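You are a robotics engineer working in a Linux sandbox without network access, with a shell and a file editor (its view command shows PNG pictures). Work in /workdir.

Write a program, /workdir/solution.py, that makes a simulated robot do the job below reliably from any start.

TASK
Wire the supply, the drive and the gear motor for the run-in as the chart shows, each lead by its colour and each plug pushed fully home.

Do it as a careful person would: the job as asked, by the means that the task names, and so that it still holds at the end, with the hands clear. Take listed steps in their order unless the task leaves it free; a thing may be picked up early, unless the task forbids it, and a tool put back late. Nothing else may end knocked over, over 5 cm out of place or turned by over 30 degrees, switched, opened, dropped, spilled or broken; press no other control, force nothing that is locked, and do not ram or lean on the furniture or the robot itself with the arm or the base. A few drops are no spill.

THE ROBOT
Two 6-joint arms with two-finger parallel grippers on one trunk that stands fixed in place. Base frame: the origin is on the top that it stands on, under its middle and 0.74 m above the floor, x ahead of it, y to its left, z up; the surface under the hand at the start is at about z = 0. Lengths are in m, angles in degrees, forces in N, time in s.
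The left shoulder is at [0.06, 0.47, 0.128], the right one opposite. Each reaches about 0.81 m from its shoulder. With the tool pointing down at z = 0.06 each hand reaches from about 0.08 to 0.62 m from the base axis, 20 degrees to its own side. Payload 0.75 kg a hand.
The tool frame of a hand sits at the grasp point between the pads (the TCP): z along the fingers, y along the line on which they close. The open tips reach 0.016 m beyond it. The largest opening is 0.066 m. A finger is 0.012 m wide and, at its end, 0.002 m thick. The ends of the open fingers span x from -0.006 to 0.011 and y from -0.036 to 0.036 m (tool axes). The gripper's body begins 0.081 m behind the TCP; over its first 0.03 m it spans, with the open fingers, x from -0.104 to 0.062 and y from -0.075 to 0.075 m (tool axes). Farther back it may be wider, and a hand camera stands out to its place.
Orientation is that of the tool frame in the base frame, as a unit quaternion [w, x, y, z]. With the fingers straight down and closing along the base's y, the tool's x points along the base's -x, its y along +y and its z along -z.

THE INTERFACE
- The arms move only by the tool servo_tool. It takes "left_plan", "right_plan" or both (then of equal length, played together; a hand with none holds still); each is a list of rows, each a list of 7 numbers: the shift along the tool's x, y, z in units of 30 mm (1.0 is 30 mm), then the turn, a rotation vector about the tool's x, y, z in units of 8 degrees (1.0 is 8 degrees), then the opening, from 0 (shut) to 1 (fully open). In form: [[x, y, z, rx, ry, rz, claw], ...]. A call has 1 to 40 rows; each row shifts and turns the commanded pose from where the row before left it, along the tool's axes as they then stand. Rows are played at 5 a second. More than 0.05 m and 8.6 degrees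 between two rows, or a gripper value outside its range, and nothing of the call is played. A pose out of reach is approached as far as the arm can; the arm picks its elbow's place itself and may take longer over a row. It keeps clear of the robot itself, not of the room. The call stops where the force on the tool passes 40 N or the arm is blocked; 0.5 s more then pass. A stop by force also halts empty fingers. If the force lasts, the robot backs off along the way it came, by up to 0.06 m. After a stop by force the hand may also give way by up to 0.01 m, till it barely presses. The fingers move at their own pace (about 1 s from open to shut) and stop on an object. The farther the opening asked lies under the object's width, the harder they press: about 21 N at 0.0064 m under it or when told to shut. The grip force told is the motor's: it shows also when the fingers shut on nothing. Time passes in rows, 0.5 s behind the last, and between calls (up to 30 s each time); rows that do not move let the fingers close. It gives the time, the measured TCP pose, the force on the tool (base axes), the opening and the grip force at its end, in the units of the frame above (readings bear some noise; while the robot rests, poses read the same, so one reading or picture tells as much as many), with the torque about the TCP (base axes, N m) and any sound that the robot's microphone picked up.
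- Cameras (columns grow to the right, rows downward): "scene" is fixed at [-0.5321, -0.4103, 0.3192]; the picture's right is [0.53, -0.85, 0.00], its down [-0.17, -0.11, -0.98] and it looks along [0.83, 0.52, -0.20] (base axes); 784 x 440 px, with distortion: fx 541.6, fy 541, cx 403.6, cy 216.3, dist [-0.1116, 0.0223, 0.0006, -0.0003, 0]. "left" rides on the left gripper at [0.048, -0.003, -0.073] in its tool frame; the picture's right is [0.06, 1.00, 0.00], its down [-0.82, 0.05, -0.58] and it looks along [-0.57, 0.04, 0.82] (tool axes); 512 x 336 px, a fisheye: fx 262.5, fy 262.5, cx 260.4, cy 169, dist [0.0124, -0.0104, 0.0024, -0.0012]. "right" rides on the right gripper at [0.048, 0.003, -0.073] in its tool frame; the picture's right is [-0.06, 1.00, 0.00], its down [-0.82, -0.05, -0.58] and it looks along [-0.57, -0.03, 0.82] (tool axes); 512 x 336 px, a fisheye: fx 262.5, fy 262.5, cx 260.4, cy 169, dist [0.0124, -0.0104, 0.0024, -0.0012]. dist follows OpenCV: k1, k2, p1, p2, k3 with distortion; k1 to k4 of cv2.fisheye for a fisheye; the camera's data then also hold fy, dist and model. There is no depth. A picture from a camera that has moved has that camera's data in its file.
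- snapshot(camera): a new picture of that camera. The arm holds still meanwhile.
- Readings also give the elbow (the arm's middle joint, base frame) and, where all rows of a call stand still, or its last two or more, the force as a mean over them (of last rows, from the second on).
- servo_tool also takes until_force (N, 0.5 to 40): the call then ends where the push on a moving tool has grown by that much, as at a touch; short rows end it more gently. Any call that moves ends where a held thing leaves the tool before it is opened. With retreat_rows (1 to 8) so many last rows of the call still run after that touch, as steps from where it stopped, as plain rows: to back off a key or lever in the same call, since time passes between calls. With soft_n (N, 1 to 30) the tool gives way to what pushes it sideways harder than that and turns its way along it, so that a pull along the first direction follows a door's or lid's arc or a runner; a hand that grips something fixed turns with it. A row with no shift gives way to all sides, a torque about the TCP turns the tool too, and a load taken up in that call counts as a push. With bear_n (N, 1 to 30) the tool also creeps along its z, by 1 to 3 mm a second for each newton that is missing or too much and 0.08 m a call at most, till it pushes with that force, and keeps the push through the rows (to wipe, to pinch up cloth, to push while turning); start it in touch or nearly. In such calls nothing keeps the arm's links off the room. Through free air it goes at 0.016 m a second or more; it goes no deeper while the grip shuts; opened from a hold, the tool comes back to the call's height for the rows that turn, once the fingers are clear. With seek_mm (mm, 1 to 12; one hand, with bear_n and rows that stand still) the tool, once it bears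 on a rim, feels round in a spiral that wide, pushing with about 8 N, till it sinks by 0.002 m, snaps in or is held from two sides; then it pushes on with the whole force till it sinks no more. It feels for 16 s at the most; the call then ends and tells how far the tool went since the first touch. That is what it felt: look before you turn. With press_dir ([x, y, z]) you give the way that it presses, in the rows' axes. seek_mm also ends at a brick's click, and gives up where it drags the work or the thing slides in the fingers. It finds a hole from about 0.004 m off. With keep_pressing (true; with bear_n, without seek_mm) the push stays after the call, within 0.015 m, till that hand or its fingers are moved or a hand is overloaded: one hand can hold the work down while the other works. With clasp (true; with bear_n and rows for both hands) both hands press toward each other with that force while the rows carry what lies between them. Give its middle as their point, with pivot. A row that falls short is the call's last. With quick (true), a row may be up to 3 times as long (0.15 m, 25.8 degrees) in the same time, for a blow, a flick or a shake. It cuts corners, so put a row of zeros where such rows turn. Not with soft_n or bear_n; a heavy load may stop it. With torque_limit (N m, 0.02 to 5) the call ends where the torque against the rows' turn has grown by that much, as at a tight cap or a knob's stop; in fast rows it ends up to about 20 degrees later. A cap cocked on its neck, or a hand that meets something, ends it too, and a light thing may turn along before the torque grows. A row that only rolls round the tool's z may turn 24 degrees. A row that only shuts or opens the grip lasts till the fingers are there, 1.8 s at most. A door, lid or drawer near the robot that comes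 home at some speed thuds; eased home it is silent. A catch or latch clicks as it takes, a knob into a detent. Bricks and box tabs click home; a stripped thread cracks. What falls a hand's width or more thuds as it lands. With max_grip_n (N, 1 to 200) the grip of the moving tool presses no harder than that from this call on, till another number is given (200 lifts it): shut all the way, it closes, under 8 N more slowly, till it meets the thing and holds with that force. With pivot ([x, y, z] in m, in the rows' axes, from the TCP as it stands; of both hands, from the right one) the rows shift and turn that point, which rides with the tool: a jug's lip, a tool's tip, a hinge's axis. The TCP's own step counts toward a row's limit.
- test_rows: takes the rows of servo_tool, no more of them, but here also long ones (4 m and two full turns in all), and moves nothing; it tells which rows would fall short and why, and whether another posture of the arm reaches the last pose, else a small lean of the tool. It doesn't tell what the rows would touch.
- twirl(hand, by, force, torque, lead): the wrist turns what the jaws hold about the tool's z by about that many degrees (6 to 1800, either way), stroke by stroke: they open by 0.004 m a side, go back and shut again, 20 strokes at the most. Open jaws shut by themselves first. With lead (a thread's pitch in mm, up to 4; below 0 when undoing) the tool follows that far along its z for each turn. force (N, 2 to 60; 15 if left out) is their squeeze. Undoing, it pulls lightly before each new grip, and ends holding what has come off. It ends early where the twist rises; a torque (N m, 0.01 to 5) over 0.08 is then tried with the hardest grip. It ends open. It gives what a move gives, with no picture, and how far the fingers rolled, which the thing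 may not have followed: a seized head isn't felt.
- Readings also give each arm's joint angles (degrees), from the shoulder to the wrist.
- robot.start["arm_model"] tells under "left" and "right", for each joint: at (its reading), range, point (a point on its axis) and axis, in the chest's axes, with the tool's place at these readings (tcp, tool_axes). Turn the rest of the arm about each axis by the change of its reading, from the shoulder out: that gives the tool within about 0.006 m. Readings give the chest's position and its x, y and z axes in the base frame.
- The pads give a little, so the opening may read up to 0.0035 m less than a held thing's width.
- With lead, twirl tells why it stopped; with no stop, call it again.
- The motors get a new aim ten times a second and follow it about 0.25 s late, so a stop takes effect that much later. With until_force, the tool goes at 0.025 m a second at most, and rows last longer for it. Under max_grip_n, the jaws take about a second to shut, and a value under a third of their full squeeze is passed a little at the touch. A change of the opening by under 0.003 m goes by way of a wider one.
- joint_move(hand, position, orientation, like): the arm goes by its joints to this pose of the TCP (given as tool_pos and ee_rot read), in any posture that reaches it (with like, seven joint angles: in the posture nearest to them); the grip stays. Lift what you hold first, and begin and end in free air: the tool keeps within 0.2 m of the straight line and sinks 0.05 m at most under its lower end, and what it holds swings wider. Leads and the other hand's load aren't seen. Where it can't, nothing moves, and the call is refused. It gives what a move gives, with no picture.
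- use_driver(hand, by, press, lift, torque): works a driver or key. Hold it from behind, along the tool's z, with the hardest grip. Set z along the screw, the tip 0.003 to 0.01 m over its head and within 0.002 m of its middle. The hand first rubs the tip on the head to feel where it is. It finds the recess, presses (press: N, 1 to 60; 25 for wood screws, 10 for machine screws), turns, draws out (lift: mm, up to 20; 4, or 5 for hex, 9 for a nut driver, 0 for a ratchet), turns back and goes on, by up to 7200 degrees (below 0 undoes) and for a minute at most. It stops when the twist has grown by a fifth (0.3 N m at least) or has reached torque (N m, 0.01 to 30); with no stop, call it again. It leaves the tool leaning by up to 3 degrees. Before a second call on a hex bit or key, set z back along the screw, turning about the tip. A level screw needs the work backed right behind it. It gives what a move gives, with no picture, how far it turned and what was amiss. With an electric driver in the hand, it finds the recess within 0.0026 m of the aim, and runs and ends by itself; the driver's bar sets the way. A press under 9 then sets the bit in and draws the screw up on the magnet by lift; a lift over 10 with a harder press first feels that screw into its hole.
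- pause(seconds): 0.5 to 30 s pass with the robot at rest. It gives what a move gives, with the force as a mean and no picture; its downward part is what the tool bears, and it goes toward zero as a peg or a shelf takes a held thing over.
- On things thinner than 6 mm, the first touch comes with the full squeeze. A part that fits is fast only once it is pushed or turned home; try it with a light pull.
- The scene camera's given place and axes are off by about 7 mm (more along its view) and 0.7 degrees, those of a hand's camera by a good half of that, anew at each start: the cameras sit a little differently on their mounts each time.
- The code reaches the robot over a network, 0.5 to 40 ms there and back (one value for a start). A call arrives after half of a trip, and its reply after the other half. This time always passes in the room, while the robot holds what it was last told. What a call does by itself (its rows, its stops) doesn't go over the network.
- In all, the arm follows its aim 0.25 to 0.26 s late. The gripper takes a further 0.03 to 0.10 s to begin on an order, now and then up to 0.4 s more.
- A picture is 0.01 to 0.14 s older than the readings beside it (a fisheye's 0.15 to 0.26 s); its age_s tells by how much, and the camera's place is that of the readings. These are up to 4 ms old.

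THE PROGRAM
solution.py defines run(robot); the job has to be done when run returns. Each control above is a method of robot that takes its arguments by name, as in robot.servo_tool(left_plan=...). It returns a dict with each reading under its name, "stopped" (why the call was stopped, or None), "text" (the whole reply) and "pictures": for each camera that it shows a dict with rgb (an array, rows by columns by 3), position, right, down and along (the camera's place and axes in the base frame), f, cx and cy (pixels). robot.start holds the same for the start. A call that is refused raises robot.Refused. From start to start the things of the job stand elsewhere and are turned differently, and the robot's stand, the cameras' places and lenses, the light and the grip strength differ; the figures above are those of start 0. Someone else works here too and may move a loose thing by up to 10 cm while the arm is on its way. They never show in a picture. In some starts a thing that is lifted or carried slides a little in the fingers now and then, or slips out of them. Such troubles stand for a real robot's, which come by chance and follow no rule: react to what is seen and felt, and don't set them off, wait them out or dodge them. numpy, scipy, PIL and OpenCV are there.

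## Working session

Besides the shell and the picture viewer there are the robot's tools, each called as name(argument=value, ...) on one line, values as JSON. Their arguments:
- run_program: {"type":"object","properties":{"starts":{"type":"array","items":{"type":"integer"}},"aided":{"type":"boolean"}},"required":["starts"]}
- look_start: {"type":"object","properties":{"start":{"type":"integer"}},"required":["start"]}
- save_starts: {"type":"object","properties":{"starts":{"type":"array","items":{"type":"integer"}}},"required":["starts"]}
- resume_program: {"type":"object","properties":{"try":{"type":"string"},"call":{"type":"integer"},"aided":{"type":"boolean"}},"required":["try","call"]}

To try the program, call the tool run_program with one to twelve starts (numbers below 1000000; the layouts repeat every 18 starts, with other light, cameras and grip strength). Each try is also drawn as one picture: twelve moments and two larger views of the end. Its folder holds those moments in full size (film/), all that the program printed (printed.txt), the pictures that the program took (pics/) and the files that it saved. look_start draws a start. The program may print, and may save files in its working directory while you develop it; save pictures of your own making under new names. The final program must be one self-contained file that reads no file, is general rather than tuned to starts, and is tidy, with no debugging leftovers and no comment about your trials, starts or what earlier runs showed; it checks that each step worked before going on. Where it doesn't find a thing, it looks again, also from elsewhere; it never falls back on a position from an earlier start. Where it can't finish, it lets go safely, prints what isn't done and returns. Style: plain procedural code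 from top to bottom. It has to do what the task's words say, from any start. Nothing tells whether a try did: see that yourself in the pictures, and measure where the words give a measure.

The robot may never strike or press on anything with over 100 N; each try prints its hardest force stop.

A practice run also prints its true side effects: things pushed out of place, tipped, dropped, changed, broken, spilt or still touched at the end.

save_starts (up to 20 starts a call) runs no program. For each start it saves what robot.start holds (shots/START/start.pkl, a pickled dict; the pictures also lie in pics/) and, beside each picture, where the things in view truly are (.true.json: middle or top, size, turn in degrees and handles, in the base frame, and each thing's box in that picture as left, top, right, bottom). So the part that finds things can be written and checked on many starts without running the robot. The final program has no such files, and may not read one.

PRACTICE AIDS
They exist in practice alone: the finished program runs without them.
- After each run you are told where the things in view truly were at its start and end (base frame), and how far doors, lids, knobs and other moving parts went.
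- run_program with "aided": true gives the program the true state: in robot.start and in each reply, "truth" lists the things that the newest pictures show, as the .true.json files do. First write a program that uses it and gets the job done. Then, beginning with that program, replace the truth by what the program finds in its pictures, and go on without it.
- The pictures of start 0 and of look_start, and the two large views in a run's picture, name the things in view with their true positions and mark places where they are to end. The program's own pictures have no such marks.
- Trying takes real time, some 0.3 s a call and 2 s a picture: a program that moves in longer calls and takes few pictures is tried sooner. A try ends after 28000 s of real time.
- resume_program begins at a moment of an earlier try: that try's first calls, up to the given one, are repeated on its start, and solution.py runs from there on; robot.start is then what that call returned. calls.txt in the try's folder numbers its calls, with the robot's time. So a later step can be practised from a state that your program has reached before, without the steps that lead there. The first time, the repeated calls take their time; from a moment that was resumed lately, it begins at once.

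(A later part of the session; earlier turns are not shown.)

```bash
cd /workdir; cat src/i_pick.py
```

```text
# ---------------------------------------------------------------- choosing a grip

def on_bench(pose, cable):
    """The pose, raised or lowered so that the fingertips stand just above the bench as they hold."""
    width, gap = (2 * CABLE_RADIUS, -0.0005) if cable else (0.018, 0.001)
    lowest = min(apply(pose, FINGERTIPS + [0, side * width / 2, 0])[:, 2].min() for side in (1, -1))
    up = [0, 0, 1] - pose[1][:, 1] * pose[1][2, 1]
    return moved(pose, up / up[2] * (gap - lowest))


def grip_pose(grip):
    """The tool's pose with its pads on both sides of the grip's spot."""
    axes = grip["spot"][1] @ rot_z(grip["swing"]) @ rot_x(grip["roll"]) @ tool_axes(0, grip["pitch"])
    return on_bench((grip["spot"][0] - axes @ PAD, axes), grip["cable"])


def backed_off(pose, distance):
    return moved(pose, -distance * pose[1][:, 2])


def held_pose(pose, grip, opening=None):
    """Where in the tool's frame a lying plug comes to sit as the fingers shut on it at this pose.

    The square plug may stay caught by its edges, as the opening then tells.
    """
    plug, across = grip["plug"], pose[1][:, 1]
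    flat = unit(across * [1, 1, 0])
    middle = middle_of(plug) - flat * (across @ (middle_of(plug) - pose[0])) / (across @ flat)
    along = np.cross(flat, [0, 0, 1])
    held = middle + along * BODY_LENGTH / 2, np.c_[along, across, np.cross(along, across)]
    if grip["colour"] == "green":
        askew = roll_of(plug) - roll_of(held)
        held = rolled(held, askew if opening is None else np.copysign(np.interp(opening, *EDGE_GRIPS), askew))
    return compose(invert(pose), held)


def stretch(job, hand, place):
    """A cost for working far from the shoulder, where the arm is soft."""
    return max(0, np.linalg.norm(place - apply(job[hand]["footing"], shoulder(hand))) - 0.45) / 0.1


def crowd_cost(job, colour, spot, swing, width):
    """A cost for other leads between the fingers or under them."""
    frame = spot[0], rot_z(heading_of(spot) + swing)
    crowd = [crowding(job, colour, apply(frame, [[x, side * (width + y), 0] for x in (-0.009, -0.002, 0.005) for y in reach]))
             for reach in ((-width, 0.002, 0.005), (0.007, 0.01)) for side in (1, -1)]
    return 8 * max(crowd[:2]) + max(crowd)


def grips_on(job, colour, plug, spot, cable, swings, pitches, rolls):
    """Ways to take hold of a spot, each with a cost for being askew, crowded or tried in vain before."""
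    width = 0.002 if cable else plug[0][2]
    for swing in swings:
        crowd, askew = crowd_cost(job, colour, spot, swing, width), abs(wrap(2 * swing)) / 2
        opening = 2 * width + (0.009 if crowd > 0.15 else 0.016) + 0.0003 * askew
        for hand, pitch, roll in itertools.product(HANDS, pitches, rolls):
            grip = {"hand": hand, "colour": colour, "plug": plug, "spot": spot, "cable": cable, "width": width, "opening": opening,
                    "swing": swing, "pitch": pitch, "roll": roll, "socket": None, "crowd": crowd}
            place, axes = grip_pose(grip)
            again = sum(0.7 + 2.0 * (np.trace(axes.T @ failed[1]) > 2.95) for failed in job["failed"]
                        if np.linalg.norm(failed[0] - place) < 0.012)
            grip["cost"] = (crowd + 5 * under_arcs(job, wired(job), spot[0]) + again + stretch(job, hand, place)
                            + askew / 15 + abs(pitch - pitches[0]) / 20 + (roll / 15) ** 2
                            + (colour == "green") * (2.0 if cable else abs(roll) / 15))
            yield grip


def within_reach(job, grip, pose, margin=0.004):
    """Joint angles for gripping at this pose if the hand can come in along its fingers, else None."""
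    q = feasible(job, grip["hand"], pose, grip["opening"], margin)
    above = None if q is None else feasible(job, grip["hand"], backed_off(pose, APPROACH), grip["opening"], 2 * margin)
    return q if above is not None and abs(above - q).max() < 60 else None


def serves_socket(job, grip, name):
    """Whether the hand can take the plug with this grip and bring it home without winding up its cable."""
    hand, pose = grip["hand"], grip_pose(grip)
    q = within_reach(job, grip, pose)
    for tilt, opening in () if q is None else ((-2.5, 0.0), (2.5, 0.0), (0.0, None)):
        held = shifted(held_pose(pose, grip, opening), np.array([0, 0, 0, 0, tilt, 0]))
        entry = entry_for(job, hand, grip["colour"], name, held, 0.003)
        if entry is None or abs(wound_heading(job, hand, q) - wound_heading(job, hand, entry[1])) > 165:
            return False
    return q is not None


def body_spot(plug):
    """The middle of a plug's body, with axes square to the faces that stand most upright."""
    return middle_of(plug), rot_z(heading_of(plug)) @ rot_x(wrap(4 * roll_of(plug)) / 4)


def body_grips(job, colour, plug, swings, pitches, rolls):
    return list(grips_on(job, colour, plug, body_spot(plug), False, swings, pitches, rolls))


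def is_caught(job, colour, plug):
    """Whether the last plug of a lead lies in another's arc, which its cable would hook on the way to the socket."""
    names = open_sockets(job, colour)
    return len(names) == 1 and any(beyond_arc(job, other, middle_of(plug)) < 0 < beyond_arc(job, other, before_socket(names[0]))
                                   for other in wired(job))


def plugging_grip(job, colour):
    """The best grip that takes a plug of this lead straight to its socket, or None."""
    grips, dearest = [], 4.5 + 1.5 * max(0, job["setbacks"][colour] - PATIENCE)
    for plug in (plug for plug in next_plugs(job, colour) if not on_its_side(plug)):
        name = socket_for(job, colour, plug)
        for grip in body_grips(job, colour, plug, (0, 8, -8, 16, -16), PITCHES, (0, 5, -5, 11, -11, 18, -18)):
            cost = grip["cost"] + stretch(job, grip["hand"], socket_place(name)) + 5 * is_caught(job, colour, plug)
            if cost < dearest:
                grips.append(dict(grip, socket=name, cost=cost))
    return next((grip for grip in sorted(grips, key=lambda grip: grip["cost"]) if serves_socket(job, grip, grip["socket"])), None)


def shifting_grip(job, colour):
    """The best grip, on a plug or on the cable near it, for laying that plug in a better place; or None."""
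    grips, spots, seen = [], cable_spots(job, colour), next_plugs(job, colour)
    swings, rolls = (0, 180, 20, -20, 160, -160, 38, -38, 142, -142), (0, 10, -10, 20, -20, 28, -28)
    for plug in seen or [hidden_plug(job, colour)]:
        goal = before_socket(socket_for(job, colour, plug))
        found = body_grips(job, colour, plug, swings, (10, -5, 25, 38), rolls[:5]) if seen else []
        for spot, score in spots:
            apart = np.linalg.norm(spot[0] - apply(plug, [-BODY_LENGTH - RELIEF_LENGTH, 0, 0]))
            if 0.008 < apart < 0.14:
                found += [dict(grip, cost=grip["cost"] + 2 - score + apart / 0.03)
                          for grip in grips_on(job, colour, plug, spot, True, swings, (0, 15, 30), rolls)]
        caught, places = is_caught(job, colour, plug), resting_places(job, colour, plug)
        grips += [(dict(grip, cost=grip["cost"] + 8 * (caught and across_arcs(job, grip["spot"][0], goal))), places) for grip in found if places]
    grips.sort(key=lambda pair: pair[0]["cost"])
    reachable, best = (pair for pair in grips if within_reach(job, pair[0], grip_pose(pair[0])) is not None), (np.inf, None)
    for grip, places in itertools.islice(reachable, 25):
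        if grip["cost"] + places[0][0] < best[0] - 0.5:
            cost = grip["cost"] + resting_pose(job, grip, places)[0]
            best = (cost, grip) if cost < best[0] else best
    return best[1]


def waiting_cost(job, colour, name, plug):
    """How poor a place it is for a plug to lie in until it is taken to this socket."""
    middle = middle_of(plug)
    by_robot = ramp(robot_distance(apply(bench_pose(job["bench"]), middle)), 0.075, 0.04)
    return (abs(middle[0] + 0.11) / 0.05 + abs(middle[1] - SOCKETS[name][1]) / 0.12 + 3 * by_robot
            + 12 * crowding(job, colour, apply(plug, ROOM_POINTS)) + 5 * under_arcs(job, wired(job), middle))


def in_leash(names, plug):
    """Whether a plug can lie here without its cable pulling at the other end, which is in one of these sockets."""
    return all(np.linalg.norm(apply(plug, [-0.06, 0, 0]) - before_socket(name)) < 0.24 for name in names)


def resting_places(job, colour, plug):
    """Poses in the open to which a plug could be moved, with their costs; the best come first."""
    name, anchors = socket_for(job, colour, plug), filled_sockets(job, colour)
    others, places = [other for other in COLOURS if other != colour], []
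    for x, y, heading in itertools.product((-0.08, -0.1, -0.12, -0.14, -0.16), np.arange(-0.3, 0.31, 0.03), range(-90, 91, 30)):
        target = lying(np.array([x, y]) + rot_z(heading)[:2, 0] * BODY_LENGTH / 2, heading, LYING_HEIGHT)
        way = np.linalg.norm(middle_of(target) - middle_of(plug))
        if way > 0.025 and in_leash(anchors, target):
            cost = (waiting_cost(job, colour, name, target) + curl_cost(colour, anchors, target) + way / 0.1
                    + abs(wrap(heading - heading_of(plug))) / 50 + abs(heading) / 150 + 3 * under_arcs(job, others, (x, y)))
            places.append((cost, target))
    return sorted(places, key=lambda place: place[0])


def resting_pose(job, grip, places):
    """The cost and the tool's pose for laying the gripped end in the best place from which a hand can plug it in."""
    colour, hand, pose = grip["colour"], grip["hand"], grip_pose(grip)
    name, start = socket_for(job, colour, grip["plug"]), joints_for(job, hand, pose)
    plug = lying(grip["plug"][0], heading_of(grip["plug"]) + wrap(2 * grip["swing"]) / 2, LYING_HEIGHT)
    places = [(cost + 6 * across_arcs(job, pose[0], middle_of(target)), target) for cost, target in places]
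    for cost, target in sorted(places, key=lambda place: place[0])[:80]:
        rest = on_bench(compose(compose(target, invert(plug)), pose), grip["cable"])
        q = within_reach(job, grip, rest)
        if (q is not None and abs(wound_heading(job, hand, q) - wound_heading(job, hand, start)) < 150
                and any(serves_socket(job, again, name) for again in body_grips(job, colour, target, (0,), PITCHES, (0,)))):
            return cost, rest
    return np.inf, pose


# ---------------------------------------------------------------- picking up and laying down

def find_again(job, grip, view):
    """The grip, set right by a close view; None if the lead is no longer there."""
    notice(job, view)
    if grip["cable"]:
        spots = [(None, spot) for spot, _ in cable_spots(job, grip["colour"])]
    else:
        spots = [(plug, body_spot(plug)) for plug, _ in job["lying"][grip["colour"]] if not (grip["socket"] and on_its_side(plug))]
    for plug, spot in sorted(spots, key=lambda pair: np.linalg.norm(pair[1][0] - grip["spot"][0])):
        turned = wrap(heading_of(spot) - heading_of(grip["spot"]))
        turned = wrap(2 * turned) / 2 if grip["cable"] else turned
        if np.linalg.norm(spot[0] - grip["spot"][0]) < 0.012 and max(abs(turned), abs(roll_of(spot) - roll_of(grip["spot"]))) < 15:
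            return dict(grip, plug=plug or grip["plug"], spot=(spot[0], rot_z(turned) @ grip["spot"][1]))
    return None


def take_hold(job, grip):
    """Come down on the spot and shut the fingers; gives the grip as taken, or None where nothing is rightly held."""
    hand, colour = grip["hand"], grip["colour"]
    work_with(job, hand)
    job["failed"].append(grip_pose(grip))
    if not go(job, hand, joints_for(job, hand, backed_off(grip_pose(grip), APPROACH)), 0.044, 0.01):
        note("no way to the grip")
        return None
    grip = find_again(job, grip, look(job, hand))
    if grip is None or within_reach(job, grip, grip_pose(grip), -0.001) is None:
        note("not there" if grip is None else "no longer in reach", [(middle_of(plug)[:2].round(3).tolist(), round(heading_of(plug)), round(roll_of(plug)), round(float(share), 2)) for plug, share in job["lying"][colour]])
        return None
    if crowd_cost(job, colour, grip["spot"], grip["swing"], grip["width"]) > grip["crowd"] + 3:
        note("crowded", crowd_cost(job, colour, grip["spot"], grip["swing"], grip["width"]), grip["crowd"])
        return None
    if not slide(job, hand, backed_off(grip_pose(grip), 0.024), grip["opening"] + 0.004):
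        return None
    if not grip["cable"]:
        view = look(job, hand)
        plug, share = fit_lying(view, camera_of(job, view), colour, grip["plug"])
        note("close fit", round(share, 2), ((plug[0] - grip["plug"][0]) * 1000).round(1), round(heading_of(plug) - heading_of(grip["plug"]), 1))
        if share > 0.7 and on_its_side(plug) and grip["socket"]:
            job["lying"][colour] = distinct([(plug, 1.1)] + job["lying"][colour])
            return None
        if share > 0.4:
            plug = on_edge(plug, roll_of(grip["plug"]))
            grip = dict(grip, plug=plug, spot=body_spot(plug))
    if slide(job, hand, backed_off(grip_pose(grip), 0.006), grip["opening"]) and shut_on(job, grip):
        return grip
    let_go(job, hand, grip["opening"])
    return None


def shut_on(job, grip):
    """Shut the fingers at the bench, or ever higher for a cable that hangs in the air; True if they hold."""
    hand = grip["hand"]
    for rise in (0.0, 0.014, 0.028, 0.042) if grip["cable"] else (0.0,):
        if not slide(job, hand, moved(grip_pose(grip), [0, 0, rise]), 0.016 if rise else None, rest=3 if rise else 1, learn=0.0):
            break
        send(job, hand, [], 0.0, rest=5)
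        note("shut", rise, job[hand]["opening"], ((tool(job, hand)[0] - grip_pose(grip)[0]) * 1000).round(1))
        if job[hand]["opening"] > 0.0008:
            return holds(job, grip)
    return False


def holds(job, grip):
    squarely = grip["socket"] and not (grip["colour"] == "green" and abs(grip["roll"]) > 5)
    low, high = (0.0008, 0.008) if grip["cable"] else (0.012, 0.0164 if squarely else 0.022)
    return low < job[grip["hand"]]["opening"] < high


def let_go(job, hand, opening):
    """Ease off, open the fingers and draw them away."""
    if job[hand]["unsure"]:
        take_over(job, hand, 0.0)
    follow(job, hand, [job[hand]["q"]], learn=0.0)
    send(job, hand, [], opening, rest=4)
    draw_back(job, hand)


def draw_back(job, hand):
    place, axes = tool(job, hand)
    for way in (-axes[:, 2], np.array([0, 0, 1.0]), unit([-1, 0, 2])):
        pose = place + way * max(0.045, (CARRY_HEIGHT - place[2]) / way[2]), axes
        if feasible(job, hand, pose, job[hand]["opening"], 0.002) is not None:
            return slide(job, hand, pose)
    return False


def lay_down(job, grip):
    hand, pose = grip["hand"], resting_pose(job, grip, resting_places(job, grip["colour"], grip["plug"]))[1]
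    note("lay down at", pose[0], tool_angles(pose[1]))
    above = joints_for(job, hand, backed_off(pose, APPROACH))
    if above is not None and go(job, hand, above, margin=0.008):
        slide(job, hand, moved(pose, [0, 0, 0.001]), learn=0.0)
    let_go(job, hand, grip["opening"] + 0.004)


# ---------------------------------------------------------------- rolling the square plug off its side

def neck_pose(plug, swing, roll):
    """The tool's pose with its pads on both sides of a lying plug's strain relief, rolled about it."""
    axes = rot_z(heading_of(plug)) @ rot_x(roll) @ tool_axes(swing)
    return apply(on_edge(plug, 0), NECK) - axes @ NECK_PAD, axes


def clear_of(pose):
    return moved(backed_off(pose, 0.016), [0, 0, 0.03])


def clear_posture(job, hand, pose):
    """Joint angles for a grip on the neck if the hand can come and go there, else None."""
    for each in (backed_off(pose, 0.016), clear_of(pose)):
        if feasible(job, hand, each, NECK_OPENING, 0.002) is None:
            return None
    return feasible(job, hand, pose, NECK_OPENING, 0.001)


def rolling_move(job, colour, plug, hands):
    """The best (hand, swing, angle, pose to take, pose to let go) for rolling a plug flat by its neck, or None.

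    The plug stays flat only if its cable ends up drawn out, unbent and untwisted, so both ways round are tried in turn.
    """
    name, anchors, neck, options = socket_for(job, colour, plug), filled_sockets(job, colour), (apply(plug, NECK), plug[1]), []
    if crowd_cost(job, colour, neck, 0, 0.004) > 3 or under_arcs(job, wired(job), neck[0]) > 0.5:
        return None
    needed = 84 if abs(roll_of(plug)) > 60 else 48
    takes = [(hand, swing, first) for hand, swing, first in itertools.product(hands, (0, 180), range(-44, 45, 11))
             if clear_posture(job, hand, neck_pose(plug, swing, first)) is not None]
    for ahead, aside in itertools.product(np.arange(0, 0.161, 0.02), np.arange(-0.06, 0.061, 0.015)):
        target = lying(apply(on_edge(plug, 0), [ahead, aside, 0]), heading_of(plug) + np.degrees(aside / 0.22), LYING_HEIGHT)
        if ahead > 0 and not (anchors and in_leash(anchors, target)):
            continue
        cost = waiting_cost(job, colour, name, target) + curl_cost(colour, anchors, target) + np.hypot(ahead, aside) / 0.08
        for (hand, swing, first), last in itertools.product(takes, range(-44, 45, 11)):
            if 44 <= abs(last - first) <= needed + 7 and (last - first) * job["last roll"] <= 0:
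                options.append((cost + (needed - abs(last - first)) / 15 + (last > first) + stretch(job, hand, neck[0]) + swing / 360,
                                hand, swing, first, last, target))
    for _, hand, swing, first, last, target in sorted(options, key=lambda option: option[0]):
        take, rest = neck_pose(plug, swing, first), neck_pose(target, swing, last)
        q = clear_posture(job, hand, rest)
        if q is not None and abs(q - joints_for(job, hand, take)).max() < 150:
            return hand, swing, last - first, take, rest
    return None


def look_down_on(job, hand, place, heading):
    goal = nearest_posture(job, hand, np.r_[place[:2], 0.075], heading, 10, 0.044, 0.01)
    if goal is not None and go(job, hand, goal, 0.044, 0.01):
        notice(job, look(job, hand))


def roll_flat(job, colour):
    """If the plug to be taken next lies on its side and can be rolled where it is, do that and give True."""
    plug = next(iter(next_plugs(job, colour)), None)
    if plug is None or not on_its_side(plug) or is_caught(job, colour, plug):
        return False
    move = rolling_move(job, colour, plug, HANDS)
    if move is None:
        return False
    hand, heading = move[0], heading_of(plug) + move[1]
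    work_with(job, hand)
    look_down_on(job, hand, middle_of(plug), heading)
    plug = next(iter(next_plugs(job, colour)), None)
    move = plug and on_its_side(plug) and rolling_move(job, colour, plug, [hand])
    if move and go(job, hand, joints_for(job, hand, clear_of(move[3])), NECK_OPENING, 0.006):
        job["last roll"], take, rest = move[2:]
        note("ROLL", hand, middle_of(plug)[:2].round(3), round(heading_of(plug)), round(roll_of(plug)), tool_angles(take[1]).round(), rest[0].round(3), tool_angles(rest[1]).round())
        if all(slide(job, hand, backed_off(take, back), learn=0.6 * (back > 0)) for back in (0.016, 0.006, 0.0)):
            send(job, hand, [], 0.0, rest=5)
        note("neck", job[hand]["opening"], job[hand]["force"])
        if 0.003 < job[hand]["opening"] < 0.01 and slide(job, hand, moved(take, [0, 0, 0.02])):
            if go(job, hand, joints_for(job, hand, moved(rest, [0, 0, 0.02])), margin=0.004):
                slide(job, hand, moved(rest, [0, 0, -0.001]), learn=0.0)
        pose = tool(job, hand)
        send(job, hand, [], NECK_OPENING, rest=4)
        slide(job, hand, backed_off(pose, 0.016), learn=0.0)
        slide(job, hand, clear_of(pose))
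        job["failed"] = []
        job["lying"][colour] = [fit for fit in job["lying"][colour] if fit[0] is not plug]
        job["expected"][colour] = rest[0]
        look_down_on(job, hand, rest[0] + 0.02 * plug[1][:, 0], heading)
        note("now", [(middle_of(plug)[:2].round(3).tolist(), round(heading_of(plug)), round(roll_of(plug)), round(float(share), 2)) for plug, share in job["lying"][colour]])
    return True


NECK = np.array([-BODY_LENGTH - 0.008, 0.0, 0.0])
NECK_PAD = np.array([0.003, 0.0, 0.0115])
NECK_OPENING = 0.016
FINGERTIPS = np.array([[-0.002, 0.0, 0.0152], [0.0085, 0.0, 0.0162]])
PAD = np.array([0.003, 0.0, 0.0105])
PITCHES = (19, 25, 30, 14)
EDGE_GRIPS = ((0.0153, 0.0162, 0.0173, 0.0191, 0.0203, 0.0208), (0, 5, 10, 20, 30, 40))
APPROACH = 0.06
CARRY_HEIGHT = 0.085
ROOM_POINTS = np.array([[x, y, 0] for x in np.arange(-0.04, 0.011, 0.005) for y in np.arange(-0.018, 0.019, 0.004)])
```

```bash
cd /workdir; cat src/j_insert.py src/k_run.py
```

```text
# ---------------------------------------------------------------- plugging in

def sharp_camera(job, view):
    """The camera's pose, set right by the discs that the view shows."""
    discs = disc_edges(view, camera_of(job, view), 8)
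    if not discs:
        return camera_of(job, view)

    def residual(x):
        misses = disc_misses(view, camera_of(job, dict(view, q=view["q"] + x)), discs)
        return (misses + job[view["hand"]]["errors"][17]) / EDGE_NOISE

    return camera_of(job, dict(view, q=view["q"] + least_squares(residual, np.zeros(6), np.zeros(6), np.full(6, 0.1))))


def aim_pose(colour, name, held, roll, gap):
    """The tool's pose that has the held plug square before a socket, the pin's tip this far from the face."""
    return compose((socket_place(name) - [gap + PIN_LENGTH[colour], 0, 0], rot_x(roll)), invert(held))


def entry_for(job, hand, colour, name, held, margin):
    """A roll of the held plug at which the hand can bring it home, with the joint angles there; or None."""
    for roll in (0,) if colour == "green" else (0, 10, -10, 20, -20, 30, -30, 40, -40):
        before = aim_pose(colour, name, held, roll, STAND_OFF)
        poses = aim_pose(colour, name, held, roll, -PIN_LENGTH[colour]), before, moved(before, [0, 0, 0.03])
        joints = [feasible(job, hand, pose, 0.024, margin) for pose in poses]
        if all(q is not None for q in joints) and np.ptp(joints, axis=0).max() < 40:
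            return roll, joints[0]
    return None


def beside_disc(view, camera, name):
    """The view without the socket's disc, against which a plug of the same colour has no outline."""
    rim = project(view, apply(invert(camera), disc_rim(name, radius=DISC_RADIUS + 0.0015)))
    return dict(view, open=cv2.fillPoly(view["open"].copy(), [np.round(rim).astype(np.int32)], 0))


def see_held(job, grip, held, touching):
    """The plug's pose in the hand, if it is made out, and how far the tip's true place is off the arm's reading.

    The plug is taken to sit as before unless it fits clearly better tilted, or slid away.
    """
    hand, colour = grip["hand"], grip["colour"]
    view = look(job, hand)
    camera = sharp_camera(job, view)
    view = beside_disc(view, camera, grip["socket"])
    true_tool = compose(camera, invert(camera_in_tool(job[hand])))
    fits, rise, roll = [], 0.0012 if touching else 0.0004, 2.0 if colour == "green" else 0.1
    for doubt, spread, reaches in ((0.0, [0.002, 0.0004, rise, roll, 0.4, 1], (6, 3, 3)),
                                   (0.1, [0.002, 0.0004, rise, roll, 5, 1], (7, 4, 3)),
                                   (0.2, [0.005, 0.0005, 0.002, 3 * roll, 12, 3], (14, 8, 4, 3))):
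        plug, share = fit_plug(view, colour, camera, compose(true_tool, held), spread, reaches, touching)
        fits.append((share - doubt, compose(invert(true_tool), plug)))
        note("   held", round(share, 2), *show_held(fits[-1][1]))
        if share > 0.85:
            break
    share, held = max(fits, key=lambda fit: fit[0])
    tip = apply(held, [PIN_LENGTH[colour], 0, 0])
    note("   tip", ((apply(true_tool, tip) - socket_place(grip["socket"])) * 1000).round(1), "off", ((apply(tool(job, hand), tip) - apply(true_tool, tip)) * 1000).round(1))
    return (held if share > 0.25 and holds(job, grip) else None), apply(tool(job, hand), tip) - apply(true_tool, tip)


def line_up(job, hand, pose, tip):
    """Creep up to a pose until the tip is in line with its place there."""
    for back in (0.003, 0.001, 0.0, 0.0, 0.0):
        if not follow(job, hand, [job[hand]["q"] + nudge_for(job, hand, moved(pose, [-back, 0, 0]), tip)], learn=0.35):
            return
        miss = apply(tool(job, hand), tip) - apply(pose, tip)
        if back < 0.002 and np.linalg.norm(miss[1:]) < 0.0004:
            return


def push_home(job, hand, pose, tip):
    """Push the tip in, counted from its pose at the face, until it bears up; gives its depth and if it snapped home."""
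    already, lean, snapped = len(job["heard"]), np.zeros(3), False
    depth = command = (apply(tool(job, hand), tip) - apply(pose, tip))[0]
    while command < 0.045:
        command += 0.002 if snapped else 0.0035
        free = slide(job, hand, moved(pose, lean + [command, 0, 0]), learn=0.0)
        depth = (apply(tool(job, hand), tip) - apply(pose, tip))[0]
        note("   push", round(command * 1000), ((apply(tool(job, hand), tip) - apply(pose, tip)) * 1000).round(1), job[hand]["force"], (lean * 1000).round(1))
        most_push, most_lead = (15, 0.015) if snapped else (12, 0.012) if depth < 0.0035 else (19, 0.026)
        snapped = "snap" in job["heard"][already:]
        if not free or -job[hand]["force"][0] > most_push or command - depth > most_lead:
            break
        if depth > 0.0025 and not snapped:
            lean -= (apply(tool(job, hand), PAD) - apply(pose, PAD)) * [0, 0.7, 0.7]
    return depth, snapped


def carry(job, hand, held, goal):
    job[hand]["load"] = [np.r_[apply(held, [x, 0, 0]), radius] for x, radius in ((0.008, 0.005), (-0.007, 0.008), (-0.03, 0.008))]
    arrived = go(job, hand, goal, margin=0.008)
    job[hand]["load"] = []
    return arrived


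def dragged(end, start, goal):
    """The pose in which a lead's free end comes to lie as the cable is led from one place to another."""
    for place in np.linspace(start, goal, 8):
        apart = (end - place) * [1, 1, 0]
        end = place + unit(apart) * min(np.linalg.norm(apart), np.sqrt(LEASH ** 2 - place[2] ** 2) - 0.06)
    return lying(end + unit(apart) * BODY_LENGTH / 2, np.degrees(np.arctan2(apart[1], apart[0])), LYING_HEIGHT)


def pull_through(job, grip, held, end):
    """Draw the lead out and up, so that its other end slides from under the rest and comes to lie before its socket.

    The cable leaves the held plug straight back.  Turned far while it hangs, it would roll the square plug over.
    """
    hand, colour = grip["hand"], grip["colour"]
    name = next(name for name in job["chart"][colour] if name != grip["socket"])
    start, own = middle_of(grip["plug"]), SOCKETS[grip["socket"]][1]
    side, options, behind = np.sign(own - SOCKETS[name][1]), [], [-0.115, 0, 0]
    above = [other for other in wired(job) if beyond_arc(job, other, np.linspace(start, end, 20)).min() < -0.005]
    below = [other for other in wired(job) if other not in above]
    for x, out, z, heading in itertools.product((-0.07, -0.1, -0.13), np.arange(0, 0.17, 0.02), np.arange(0.09, 0.27, 0.025), (78, 60, 40, 0)):
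        plug = lying(np.array([x, own + side * out]) + rot_z(side * heading)[:2, 0] * BODY_LENGTH / 2, side * heading, z)
        trailing = dragged(end, apply(grip["plug"], behind), apply(plug, behind))
        caught = any(beyond_arc(job, other, middle_of(trailing)) * beyond_arc(job, other, before_socket(name)) < 0 for other in above)
        propped = max(under_arcs(job, below, apply(trailing, [-back, 0, 0])) for back in (0.06, 0.09, 0.12))
        twist = abs(wrap(heading_of(trailing) + 180 - side * heading)) * z / (2.5 if colour == "green" else 15)
        options.append((waiting_cost(job, colour, name, trailing) + 5 * caught + 2.5 * propped + twist
                        + curl_cost(colour, [grip["socket"]], trailing) + z / 0.25 + out / 0.3 + abs(x + 0.1) / 0.2, plug, trailing))
    for _, plug, trailing in sorted(options, key=lambda option: option[0]):
        goal = feasible(job, hand, compose(plug, invert(held)), 0.02, 0.02)
        if goal is not None and abs(wound_heading(job, hand, goal) - wound_heading(job, hand, job[hand]["q"])) < 180:
            note("pull", start[:2], "to", middle_of(plug), round(heading_of(plug)), "end", end[:2], "->", middle_of(trailing)[:2], round(heading_of(trailing)))
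            job["expected"][colour] = middle_of(trailing)
            return carry(job, hand, held, goal)
    return True


def plug_in(job, grip, held):
    """Carry the held plug to its socket and push it home; True if it snapped in."""
    hand, colour, name = grip["hand"], grip["colour"], grip["socket"]
    entry = entry_for(job, hand, colour, name, held, 0.002) or entry_for(job, hand, colour, name, held, -0.003)
    if entry is None:
        return False
    roll = entry[0]
    arrived = carry(job, hand, held, joints_for(job, hand, moved(aim_pose(colour, name, held, roll, STAND_OFF), [0, 0, 0.03])))
    checkpoint(job, grip=grip, held=held)
    for offset in SEARCH if arrived else ():
        if not (holds(job, grip) and slide(job, hand, aim_pose(colour, name, held, roll, STAND_OFF))):
            break
        held, off = see_held(job, grip, held, False)
        if held is None or entry_for(job, hand, colour, name, held, -0.004) is None:
            note("   lost, or no room to push")
            break
        tip = apply(held, [PIN_LENGTH[colour], 0, 0])
        pose = moved(aim_pose(colour, name, held, roll, 0), off + np.r_[0, offset])
        slide(job, hand, moved(pose, [-0.009, 0, 0]))
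        line_up(job, hand, moved(pose, [-0.002, 0, 0]), tip)
        depth, snapped = push_home(job, hand, pose, tip)
        if snapped:
            return True
        held = see_held(job, grip, held, depth < 0.003)[0] or held
    return False


def plug_gap(job, view, colour, name):
    """How far the plug's body stands off its socket in a view; None where the socket holds no plug."""
    camera = sharp_camera(job, view)
    home = socket_place(name), np.eye(3)
    plug, share = fit_plug(beside_disc(view, camera, name), colour, camera, home, [0.003, 0.0005, 0.0002, 3, 1, 2], (7, 4, 3))
    shown = lead_likeness(sample(view["image"], project(view, apply(compose(invert(camera), home), BODY_POINTS[2:]))), colour).mean()
    note("   home?", name, round(share, 2), round(shown, 2), ((plug[0] - socket_place(name)) * 1000).round(1), turn_of(plug[1]).round(1))
    return -plug[0][0] if share > 0.35 else 0.0 if shown > 0.5 else None


def confirm(job, colour, name):
    """Look at a socket, and press its plug home if it stands off; True if the plug is in."""
    hand = min(HANDS, key=lambda each: stretch(job, each, socket_place(name)) + 0.8 * (each != job["working"]))
    plug = lying(np.zeros(2), 0, LYING_HEIGHT)
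    grip = {"colour": colour, "plug": plug, "spot": (middle_of(plug), plug[1]), "cable": False, "swing": 0, "pitch": 27, "roll": 0}
    held = held_pose(grip_pose(grip), grip)
    at_face, pressed = aim_pose(colour, name, held, 0, 0), False
    work_with(job, hand)
    for back in (0.05, 0.04, 0.06):
        above = feasible(job, hand, backed_off(moved(at_face, [PIN_LENGTH[colour], 0, 0]), back), 0.034, 0.002)
        if above is None or not go(job, hand, above, 0.034, 0.008):
            continue
        gap = plug_gap(job, look(job, hand), colour, name)
        if gap is not None and gap < (0.003 if pressed else 0.0013):
            return True
        if gap is not None:
            pose, pressed = moved(at_face, [PIN_LENGTH[colour] - gap, 0, 0]), True
            if slide(job, hand, backed_off(pose, 0.006)) and slide(job, hand, pose):
                send(job, hand, [], 0.0, rest=5)
                push_home(job, hand, at_face, apply(held, [PIN_LENGTH[colour], 0, 0]))
            let_go(job, hand, 0.026)
    return False


STAND_OFF = 0.028
LEASH = 0.315
SEARCH = 0.0013 * np.array([(0, 0), (0, 0), (0, 1), (0, -1), (1, 0), (-1, 0)])


# ---------------------------------------------------------------- the job

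def put_back(job, grip):
    """Lay a plug that did not go in back on the bench."""
    hand = grip["hand"]
    place, axes = tool(job, hand)
    slide(job, hand, (np.r_[min(place[0], -0.055), place[1:]], axes), learn=0.0)
    if job[hand]["opening"] < 0.001:
        let_go(job, hand, grip["opening"])
    else:
        draw_back(job, hand)
        lay_down(job, grip)


def work_on(job, grip):
    """Take one step with a lead: plug one end in, or lay it where it can be taken.  True if a plug went home."""
    note("GRIP", *show_grip(grip))
    colour, hand, name = grip["colour"], grip["hand"], grip["socket"]
    others = [(plug, 0.6) for plug in free_plugs(job, colour) if plug is not grip["plug"]]
    end = middle_of(others[0][0]) if others else apply(grip["plug"], [-CABLE_LENGTH - 0.06, 0, 0])
    job["expected"][colour] = middle_of(grip["plug"])
    grip = take_hold(job, grip)
    if grip is None:
        return False
    held = held_pose(tool(job, hand), grip, job[hand]["opening"])
    draw_back(job, hand)
    if not holds(job, grip):
        note("slipped")
        put_back(job, grip)
    elif name is None:
        lay_down(job, grip)
    elif (len(open_sockets(job, colour)) == 1 or pull_through(job, grip, held, end)) and plug_in(job, grip, held):
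        let_go(job, hand, 0.026)
        job["plugged"].append(name)
        job["setbacks"][colour] = 0
        check_plug(job, colour, name)
    else:
        put_back(job, grip)
    forget(job, colour)
    if name not in job["plugged"]:
        job["lying"][colour], job["expected"][colour] = others, tool(job, hand)[0]
    return name in job["plugged"]


def check_plug(job, colour, name):
    if not confirm(job, colour, name):
        job["plugged"].remove(name)
        job["expected"].pop(colour, None)
        job["setbacks"][colour] += 1
        forget(job, colour)


def check_plugs(job):
    """Look at every plug that was put in; True if all are still home."""
    job["heard"], count = "", len(job["plugged"])
    for name in sorted(job["plugged"], key=lambda name: SOCKETS[name][1] * own_side(job, job["working"]), reverse=True):
        check_plug(job, SOCKETS[name][0], name)
    return len(job["plugged"]) == count


def unfinished(job):
    return [colour for colour in COLOURS if open_sockets(job, colour) and job["setbacks"][colour] < MOST_SETBACKS and job["steps"] < MOST_STEPS]


def hindrances(job, colour):
    """For each other lead, how much this one's arc would hang in the way of the plug that is to be taken next."""
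    return {other: max([under_arcs(job, [colour], middle_of(plug)) for plug in next_plugs(job, other)], default=0.0)
            for other in unfinished(job) if other != colour}


def reluctance(job, colour):
    """A begun lead comes first, then one that lies free, is in no other's way and need not climb over an arc later."""
    plugs = next_plugs(job, colour)
    crowded = min([12 * crowding(job, colour, apply(plug, ROOM_POINTS)) for plug in plugs], default=2.0)
    behind = ramp(np.mean([middle_of(plug)[0] for plug in free_plugs(job, colour)] or [0.0]), -0.11, -0.16)
    enclosed = sum(beyond_arc(job, colour, middle_of(plug)) < 0 for other in hindrances(job, colour) for plug in next_plugs(job, other))
    return (3 * sum(hindrances(job, colour).values()) + min(crowded, 2.0) + 0.4 * enclosed - 2 * behind - abs(SOCKETS[next_socket(job, colour)][1]) / 0.2
            + 0.7 * max(0, job["setbacks"][colour] - 1) - 5 * (len(open_sockets(job, colour)) == 1))


def wire_up(job):
    while unfinished(job):
        colour = min(unfinished(job), key=lambda each: reluctance(job, each))
        job["steps"] += 1
        checkpoint(job)
        note("== LEAD", colour, len(job["plugged"]), list(job["setbacks"].values()), {each: round(float(reluctance(job, each)), 1) for each in unfinished(job)})
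        survey(job, colour)
        in_way = [other for other, amount in hindrances(job, colour).items() if amount > 0.7 and job["setbacks"][other] < 2]
        if in_way and len(open_sockets(job, colour)) == 2:
            colour = in_way[0]
            grip = shifting_grip(job, colour)
        elif roll_flat(job, colour):
            job["setbacks"][colour] += 1
            continue
        else:
            grip = plugging_grip(job, colour) or shifting_grip(job, colour)
        if grip is None:
            note("no grip for", colour)
            forget(job, colour)
        if grip is None or not work_on(job, grip):
            job["setbacks"][colour] += 1
        if "pop" in job["heard"]:
            check_plugs(job)


def run(robot):
    job = new_job(robot)
    if get_ready(job):
        wire_up(job)
        while not check_plugs(job):
            wire_up(job)
    for hand in HANDS:
        park(job, hand)
    for colour in COLOURS:
        for name in open_sockets(job, colour):
            print(f"Not done: the {colour} lead is not plugged into {name}.")


MOST_SETBACKS = 14
MOST_STEPS = 70
```

```bash
cd /workdir; cat /tmp/l.sh; echo; sh /tmp/l.sh 035_start10 170 | head -120
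```

```text
#!/bin/bash
# short log
grep -v "^checkpoint\|   push\|held\|home?\|close fit\|  tip\|'snap'" runs/$1/notes.txt | sed 's/open 0.0.. //; s/ s\/p\/r//' | cut -c1-${2:-125}

[36] == LEAD red 0 [0, 0, 0, 0] {'red': -1.2, 'black': -1.0, 'orange': 0.9, 'green': 0.1}
[36] GRIP left red 24 V body [-0.11   0.295] 88 0 19 0 cost 0.0
[44] shut 0.0 0.0137 [0.2 0.4 0.4]
[45] pull [-0.1102  0.295 ] to [-0.07   0.419  0.14 ] 78 end [-0.1178 -0.0614] -> [-0.1085  0.0996] -95
[67] == LEAD red 1 [0, 0, 0, 0] {'red': -3.0, 'black': -1.0, 'orange': 0.8, 'green': 0.1}
[69] survey left -0.11 0.06 0 [([-0.113, 0.096], -72, 0, 1.0)]
[69] GRIP left red + body [-0.113  0.096] -72 0 19 0 cost 0.4
[76] shut 0.0 0.0139 [ 0.3 -0.6  0.1]
[98] == LEAD black 2 [0, 0, 0, 0] {'black': -1.0, 'orange': 0.7, 'green': 0.1}
[98] GRIP left black 0 V body [-0.07   0.224] 96 -16 19 -5 cost 1.2
[105] shut 0.0 0.0136 [ 0.   0.7 -0.8]
[106] pull [-0.07    0.2237] to [-0.13   0.239  0.09 ] 0 end [-0.0407 -0.1254] -> [-0.1052  0.0319] -59
[127] == LEAD black 3 [0, 0, 0, 0] {'black': -3.1, 'orange': 0.7, 'green': 0.1}
[129] survey left -0.11 0.06 0 [([-0.057, -0.03], -87, 0, 0.92)]
[129] GRIP left black - body [-0.057 -0.03 ] -87 0 19 11 cost 2.7
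[136] shut 0.0 0.0139 [ 0.5 -0.5  0.3]
[158] == LEAD green 4 [0, 0, 0, 0] {'orange': 0.7, 'green': 0.1}
[158] GRIP right orange None cable [-0.03  -0.246] 90 0 0 -20 cost 3.1
[165] shut 0.0 0.0142 [0.4 0.6 2. ]
[168] == LEAD green 4 [0, 0, 1, 0] {'orange': 0.7, 'green': 0.1}
[168] GRIP right orange None cable [-0.03  -0.218] 90 0 0 -20 cost 3.4
   !! call 174 stopped in row 1 (right hand): the force on the tool passed its limit at 40 N (the readings are from after the stop); the commanded pose is now the measure
[174] shut 0.0 0.0142 [1.1 0.3 2.2]
[177] == LEAD green 4 [0, 0, 2, 0] {'orange': 1.4, 'green': 0.1}
[177] GRIP right green motor ENCODER body [-0.174 -0.118] -91 16 25 -5 cost 1.8
[184] shut 0.0 0.0151 [ 1.   0.3 -0.5]
[185] pull [-0.1725 -0.1169] to [-0.07  -0.269  0.215] -78 end [-0.1704  0.2385] -> [-0.1312 -0.0057] 104
[189]    lost, or no room to push
[191] lay down at [-0.0961 -0.1164  0.02  ] [-57.6727  24.8984  -5.5139]
[196] == LEAD orange 4 [0, 0, 2, 1] {'orange': -0.4, 'green': 2.1}
[196] GRIP right orange None cable [-0.022 -0.154] 90 0 0 -10 cost 4.2
[202] shut 0.0 0.0033 [-1.   1.2  0.6]
[203] lay down at [-0.0723 -0.097   0.0159] [ 88.9363   0.     -10.    ]
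[208] == LEAD green 4 [0, 0, 3, 1] {'orange': 2.3, 'green': -1.3}
[210] survey right -0.11 0.06 0 [([-0.093, -0.118], -25, 0, 0.98)]
[212] survey right -0.13 0.1 -20 [([-0.093, -0.117], -25, 0, 1.0), ([-0.166, -0.006], 113, 0, 0.9)]
[212] GRIP right green motor ENCODER body [-0.093 -0.117] -25 0 25 0 cost 0.3
[214] not there [([-0.093, -0.117], -25, -90, 1.0), ([-0.166, -0.006], 113, 0, 0.9)]
[214] == LEAD green 4 [0, 0, 3, 2] {'orange': 0.7, 'green': -1.0}
[217] ROLL right [-0.097 -0.115] -23 -90 [157.   0. -22.] [-0.126 -0.12   0.016] [149.  -0.  44.]
[221] neck 0.0056 [-0.89 -5.12  0.22]
[229] now [([-0.166, -0.006], 113, 0, 0.9), ([-0.113, -0.15], -41, -78, 0.83)]
[229] == LEAD green 4 [0, 0, 3, 3] {'orange': 3.1, 'green': -0.7}
[232] ROLL right [-0.111 -0.151] -40 -90 [140.   0.  44.] [-0.135 -0.14   0.016] [140.   0. -44.]
[236] neck 0.0068 [1.52 3.33 9.03]
[244] now [([-0.166, -0.006], 113, 0, 0.9), ([-0.105, -0.143], -30, -90, 0.84)]
[244] == LEAD green 4 [0, 0, 3, 4] {'orange': 1.7, 'green': 0.1}
[247] ROLL right [-0.104 -0.143] -30 -90 [150.   0. -44.] [-0.128 -0.134  0.016] [147.  -0.  44.]
[251] neck 0.0064 [ 0.53 -3.51  2.6 ]
[259] now [([-0.166, -0.006], 113, 0, 0.9), ([-0.116, -0.166], -42, -90, 0.82)]
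[259] == LEAD green 4 [0, 0, 3, 5] {'orange': 3.7, 'green': 0.6}
[259] GRIP right green ENCODER body [-0.166 -0.006] 113 0 19 0 cost 0.0
[261] not there [([-0.16, -0.007], 93, -90, 0.91), ([-0.116, -0.166], -42, -90, 0.82)]
[261] == LEAD green 4 [0, 0, 3, 6] {'orange': 3.7, 'green': 1.4}
[263] == LEAD green 4 [0, 0, 3, 7] {'orange': 3.7, 'green': 2.1}
[263] GRIP right green ENCODER body [-0.161 -0.005] 93 0 19 0 cost 0.7
[270] shut 0.0 0.015 [-0.2 -0.3 -0.6]
[271] pull [-0.1603 -0.0056] to [-0.1   -0.063  0.09 ] 78 end [-0.1165 -0.1664] -> [-0.1165 -0.1664] -51
[292] == LEAD green 5 [0, 0, 3, 0] {'orange': 0.3, 'green': -3.9}
[294] survey right -0.11 0.21 0 [([-0.102, -0.159], -71, 0, 1.0)]
[294] GRIP right green motor ENCODER body [-0.102 -0.159] -71 0 25 0 cost 0.3
[296] not there [([-0.102, -0.161], -69, -90, 1.0)]
[296] == LEAD green 5 [0, 0, 3, 1] {'orange': 2.7, 'green': -5.9}
[299] ROLL right [-0.102 -0.158] -68 -90 [112.  -0.  11.] [-0.15  -0.192  0.016] [ 97.   0. -44.]
[303] neck 0.0062 [0.71 1.21 2.47]
[311] now [([-0.149, -0.221], -75, 0, 0.9)]
[311] == LEAD green 5 [0, 0, 3, 2] {'orange': 0.3, 'green': -6.8}
[311] GRIP right green motor ENCODER body [-0.149 -0.221] -75 0 25 -5 cost 0.7
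[318] shut 0.0 0.0147 [-0.   0.1  0.4]
[379] == LEAD orange 6 [0, 0, 3, 0] {'orange': 0.3}
[379] GRIP right orange motor POWER body [-0.056 -0.213] -79 0 14 5 cost 0.4
[386] shut 0.0 0.014 [-0.2 -0.4 -0.4]
[387] pull [-0.0571 -0.2139] to [-0.13  -0.231  0.09 ] 0 end [-0.0202  0.089 ] -> [-0.0917 -0.0326] 55
[408] == LEAD orange 7 [0, 0, 0, 0] {'orange': -3.1}
[410] survey right -0.11 0.06 0 [([-0.042, 0.025], 73, 0, 0.86)]
[410] GRIP right orange None cable [-0.052 -0.022] 80 0 0 -10 cost 2.2
[416] shut 0.0 0.0021 [-1.2  0.8 -0.3]
[417] lay down at [-0.1244 -0.0714  0.0159] [ 77.372   0.    -10.   ]
[422] == LEAD orange 7 [0, 0, 1, 0] {'orange': -3.1}
[424] survey right -0.11 0.06 0 [([-0.113, -0.019], 69, 0, 1.0)]
[424] GRIP right orange MOTOR body [-0.113 -0.019] 69 0 19 0 cost 0.0
[431] shut 0.0 0.0143 [ 0.1  2.2 -0.2]
[530] lay down at [-0.1203 -0.0605  0.0191] [60. 19.  0.]
[535] == LEAD orange 7 [0, 0, 2, 0] {'orange': -2.4}
[537] survey right -0.11 0.06 0 [([-0.153, -0.084], 84, 0, 1.0)]
[537] GRIP right orange MOTOR body [-0.153 -0.084] 84 0 19 0 cost 0.0
[544] shut 0.0 0.0135 [ 0.9 -0.2 -1.1]
```

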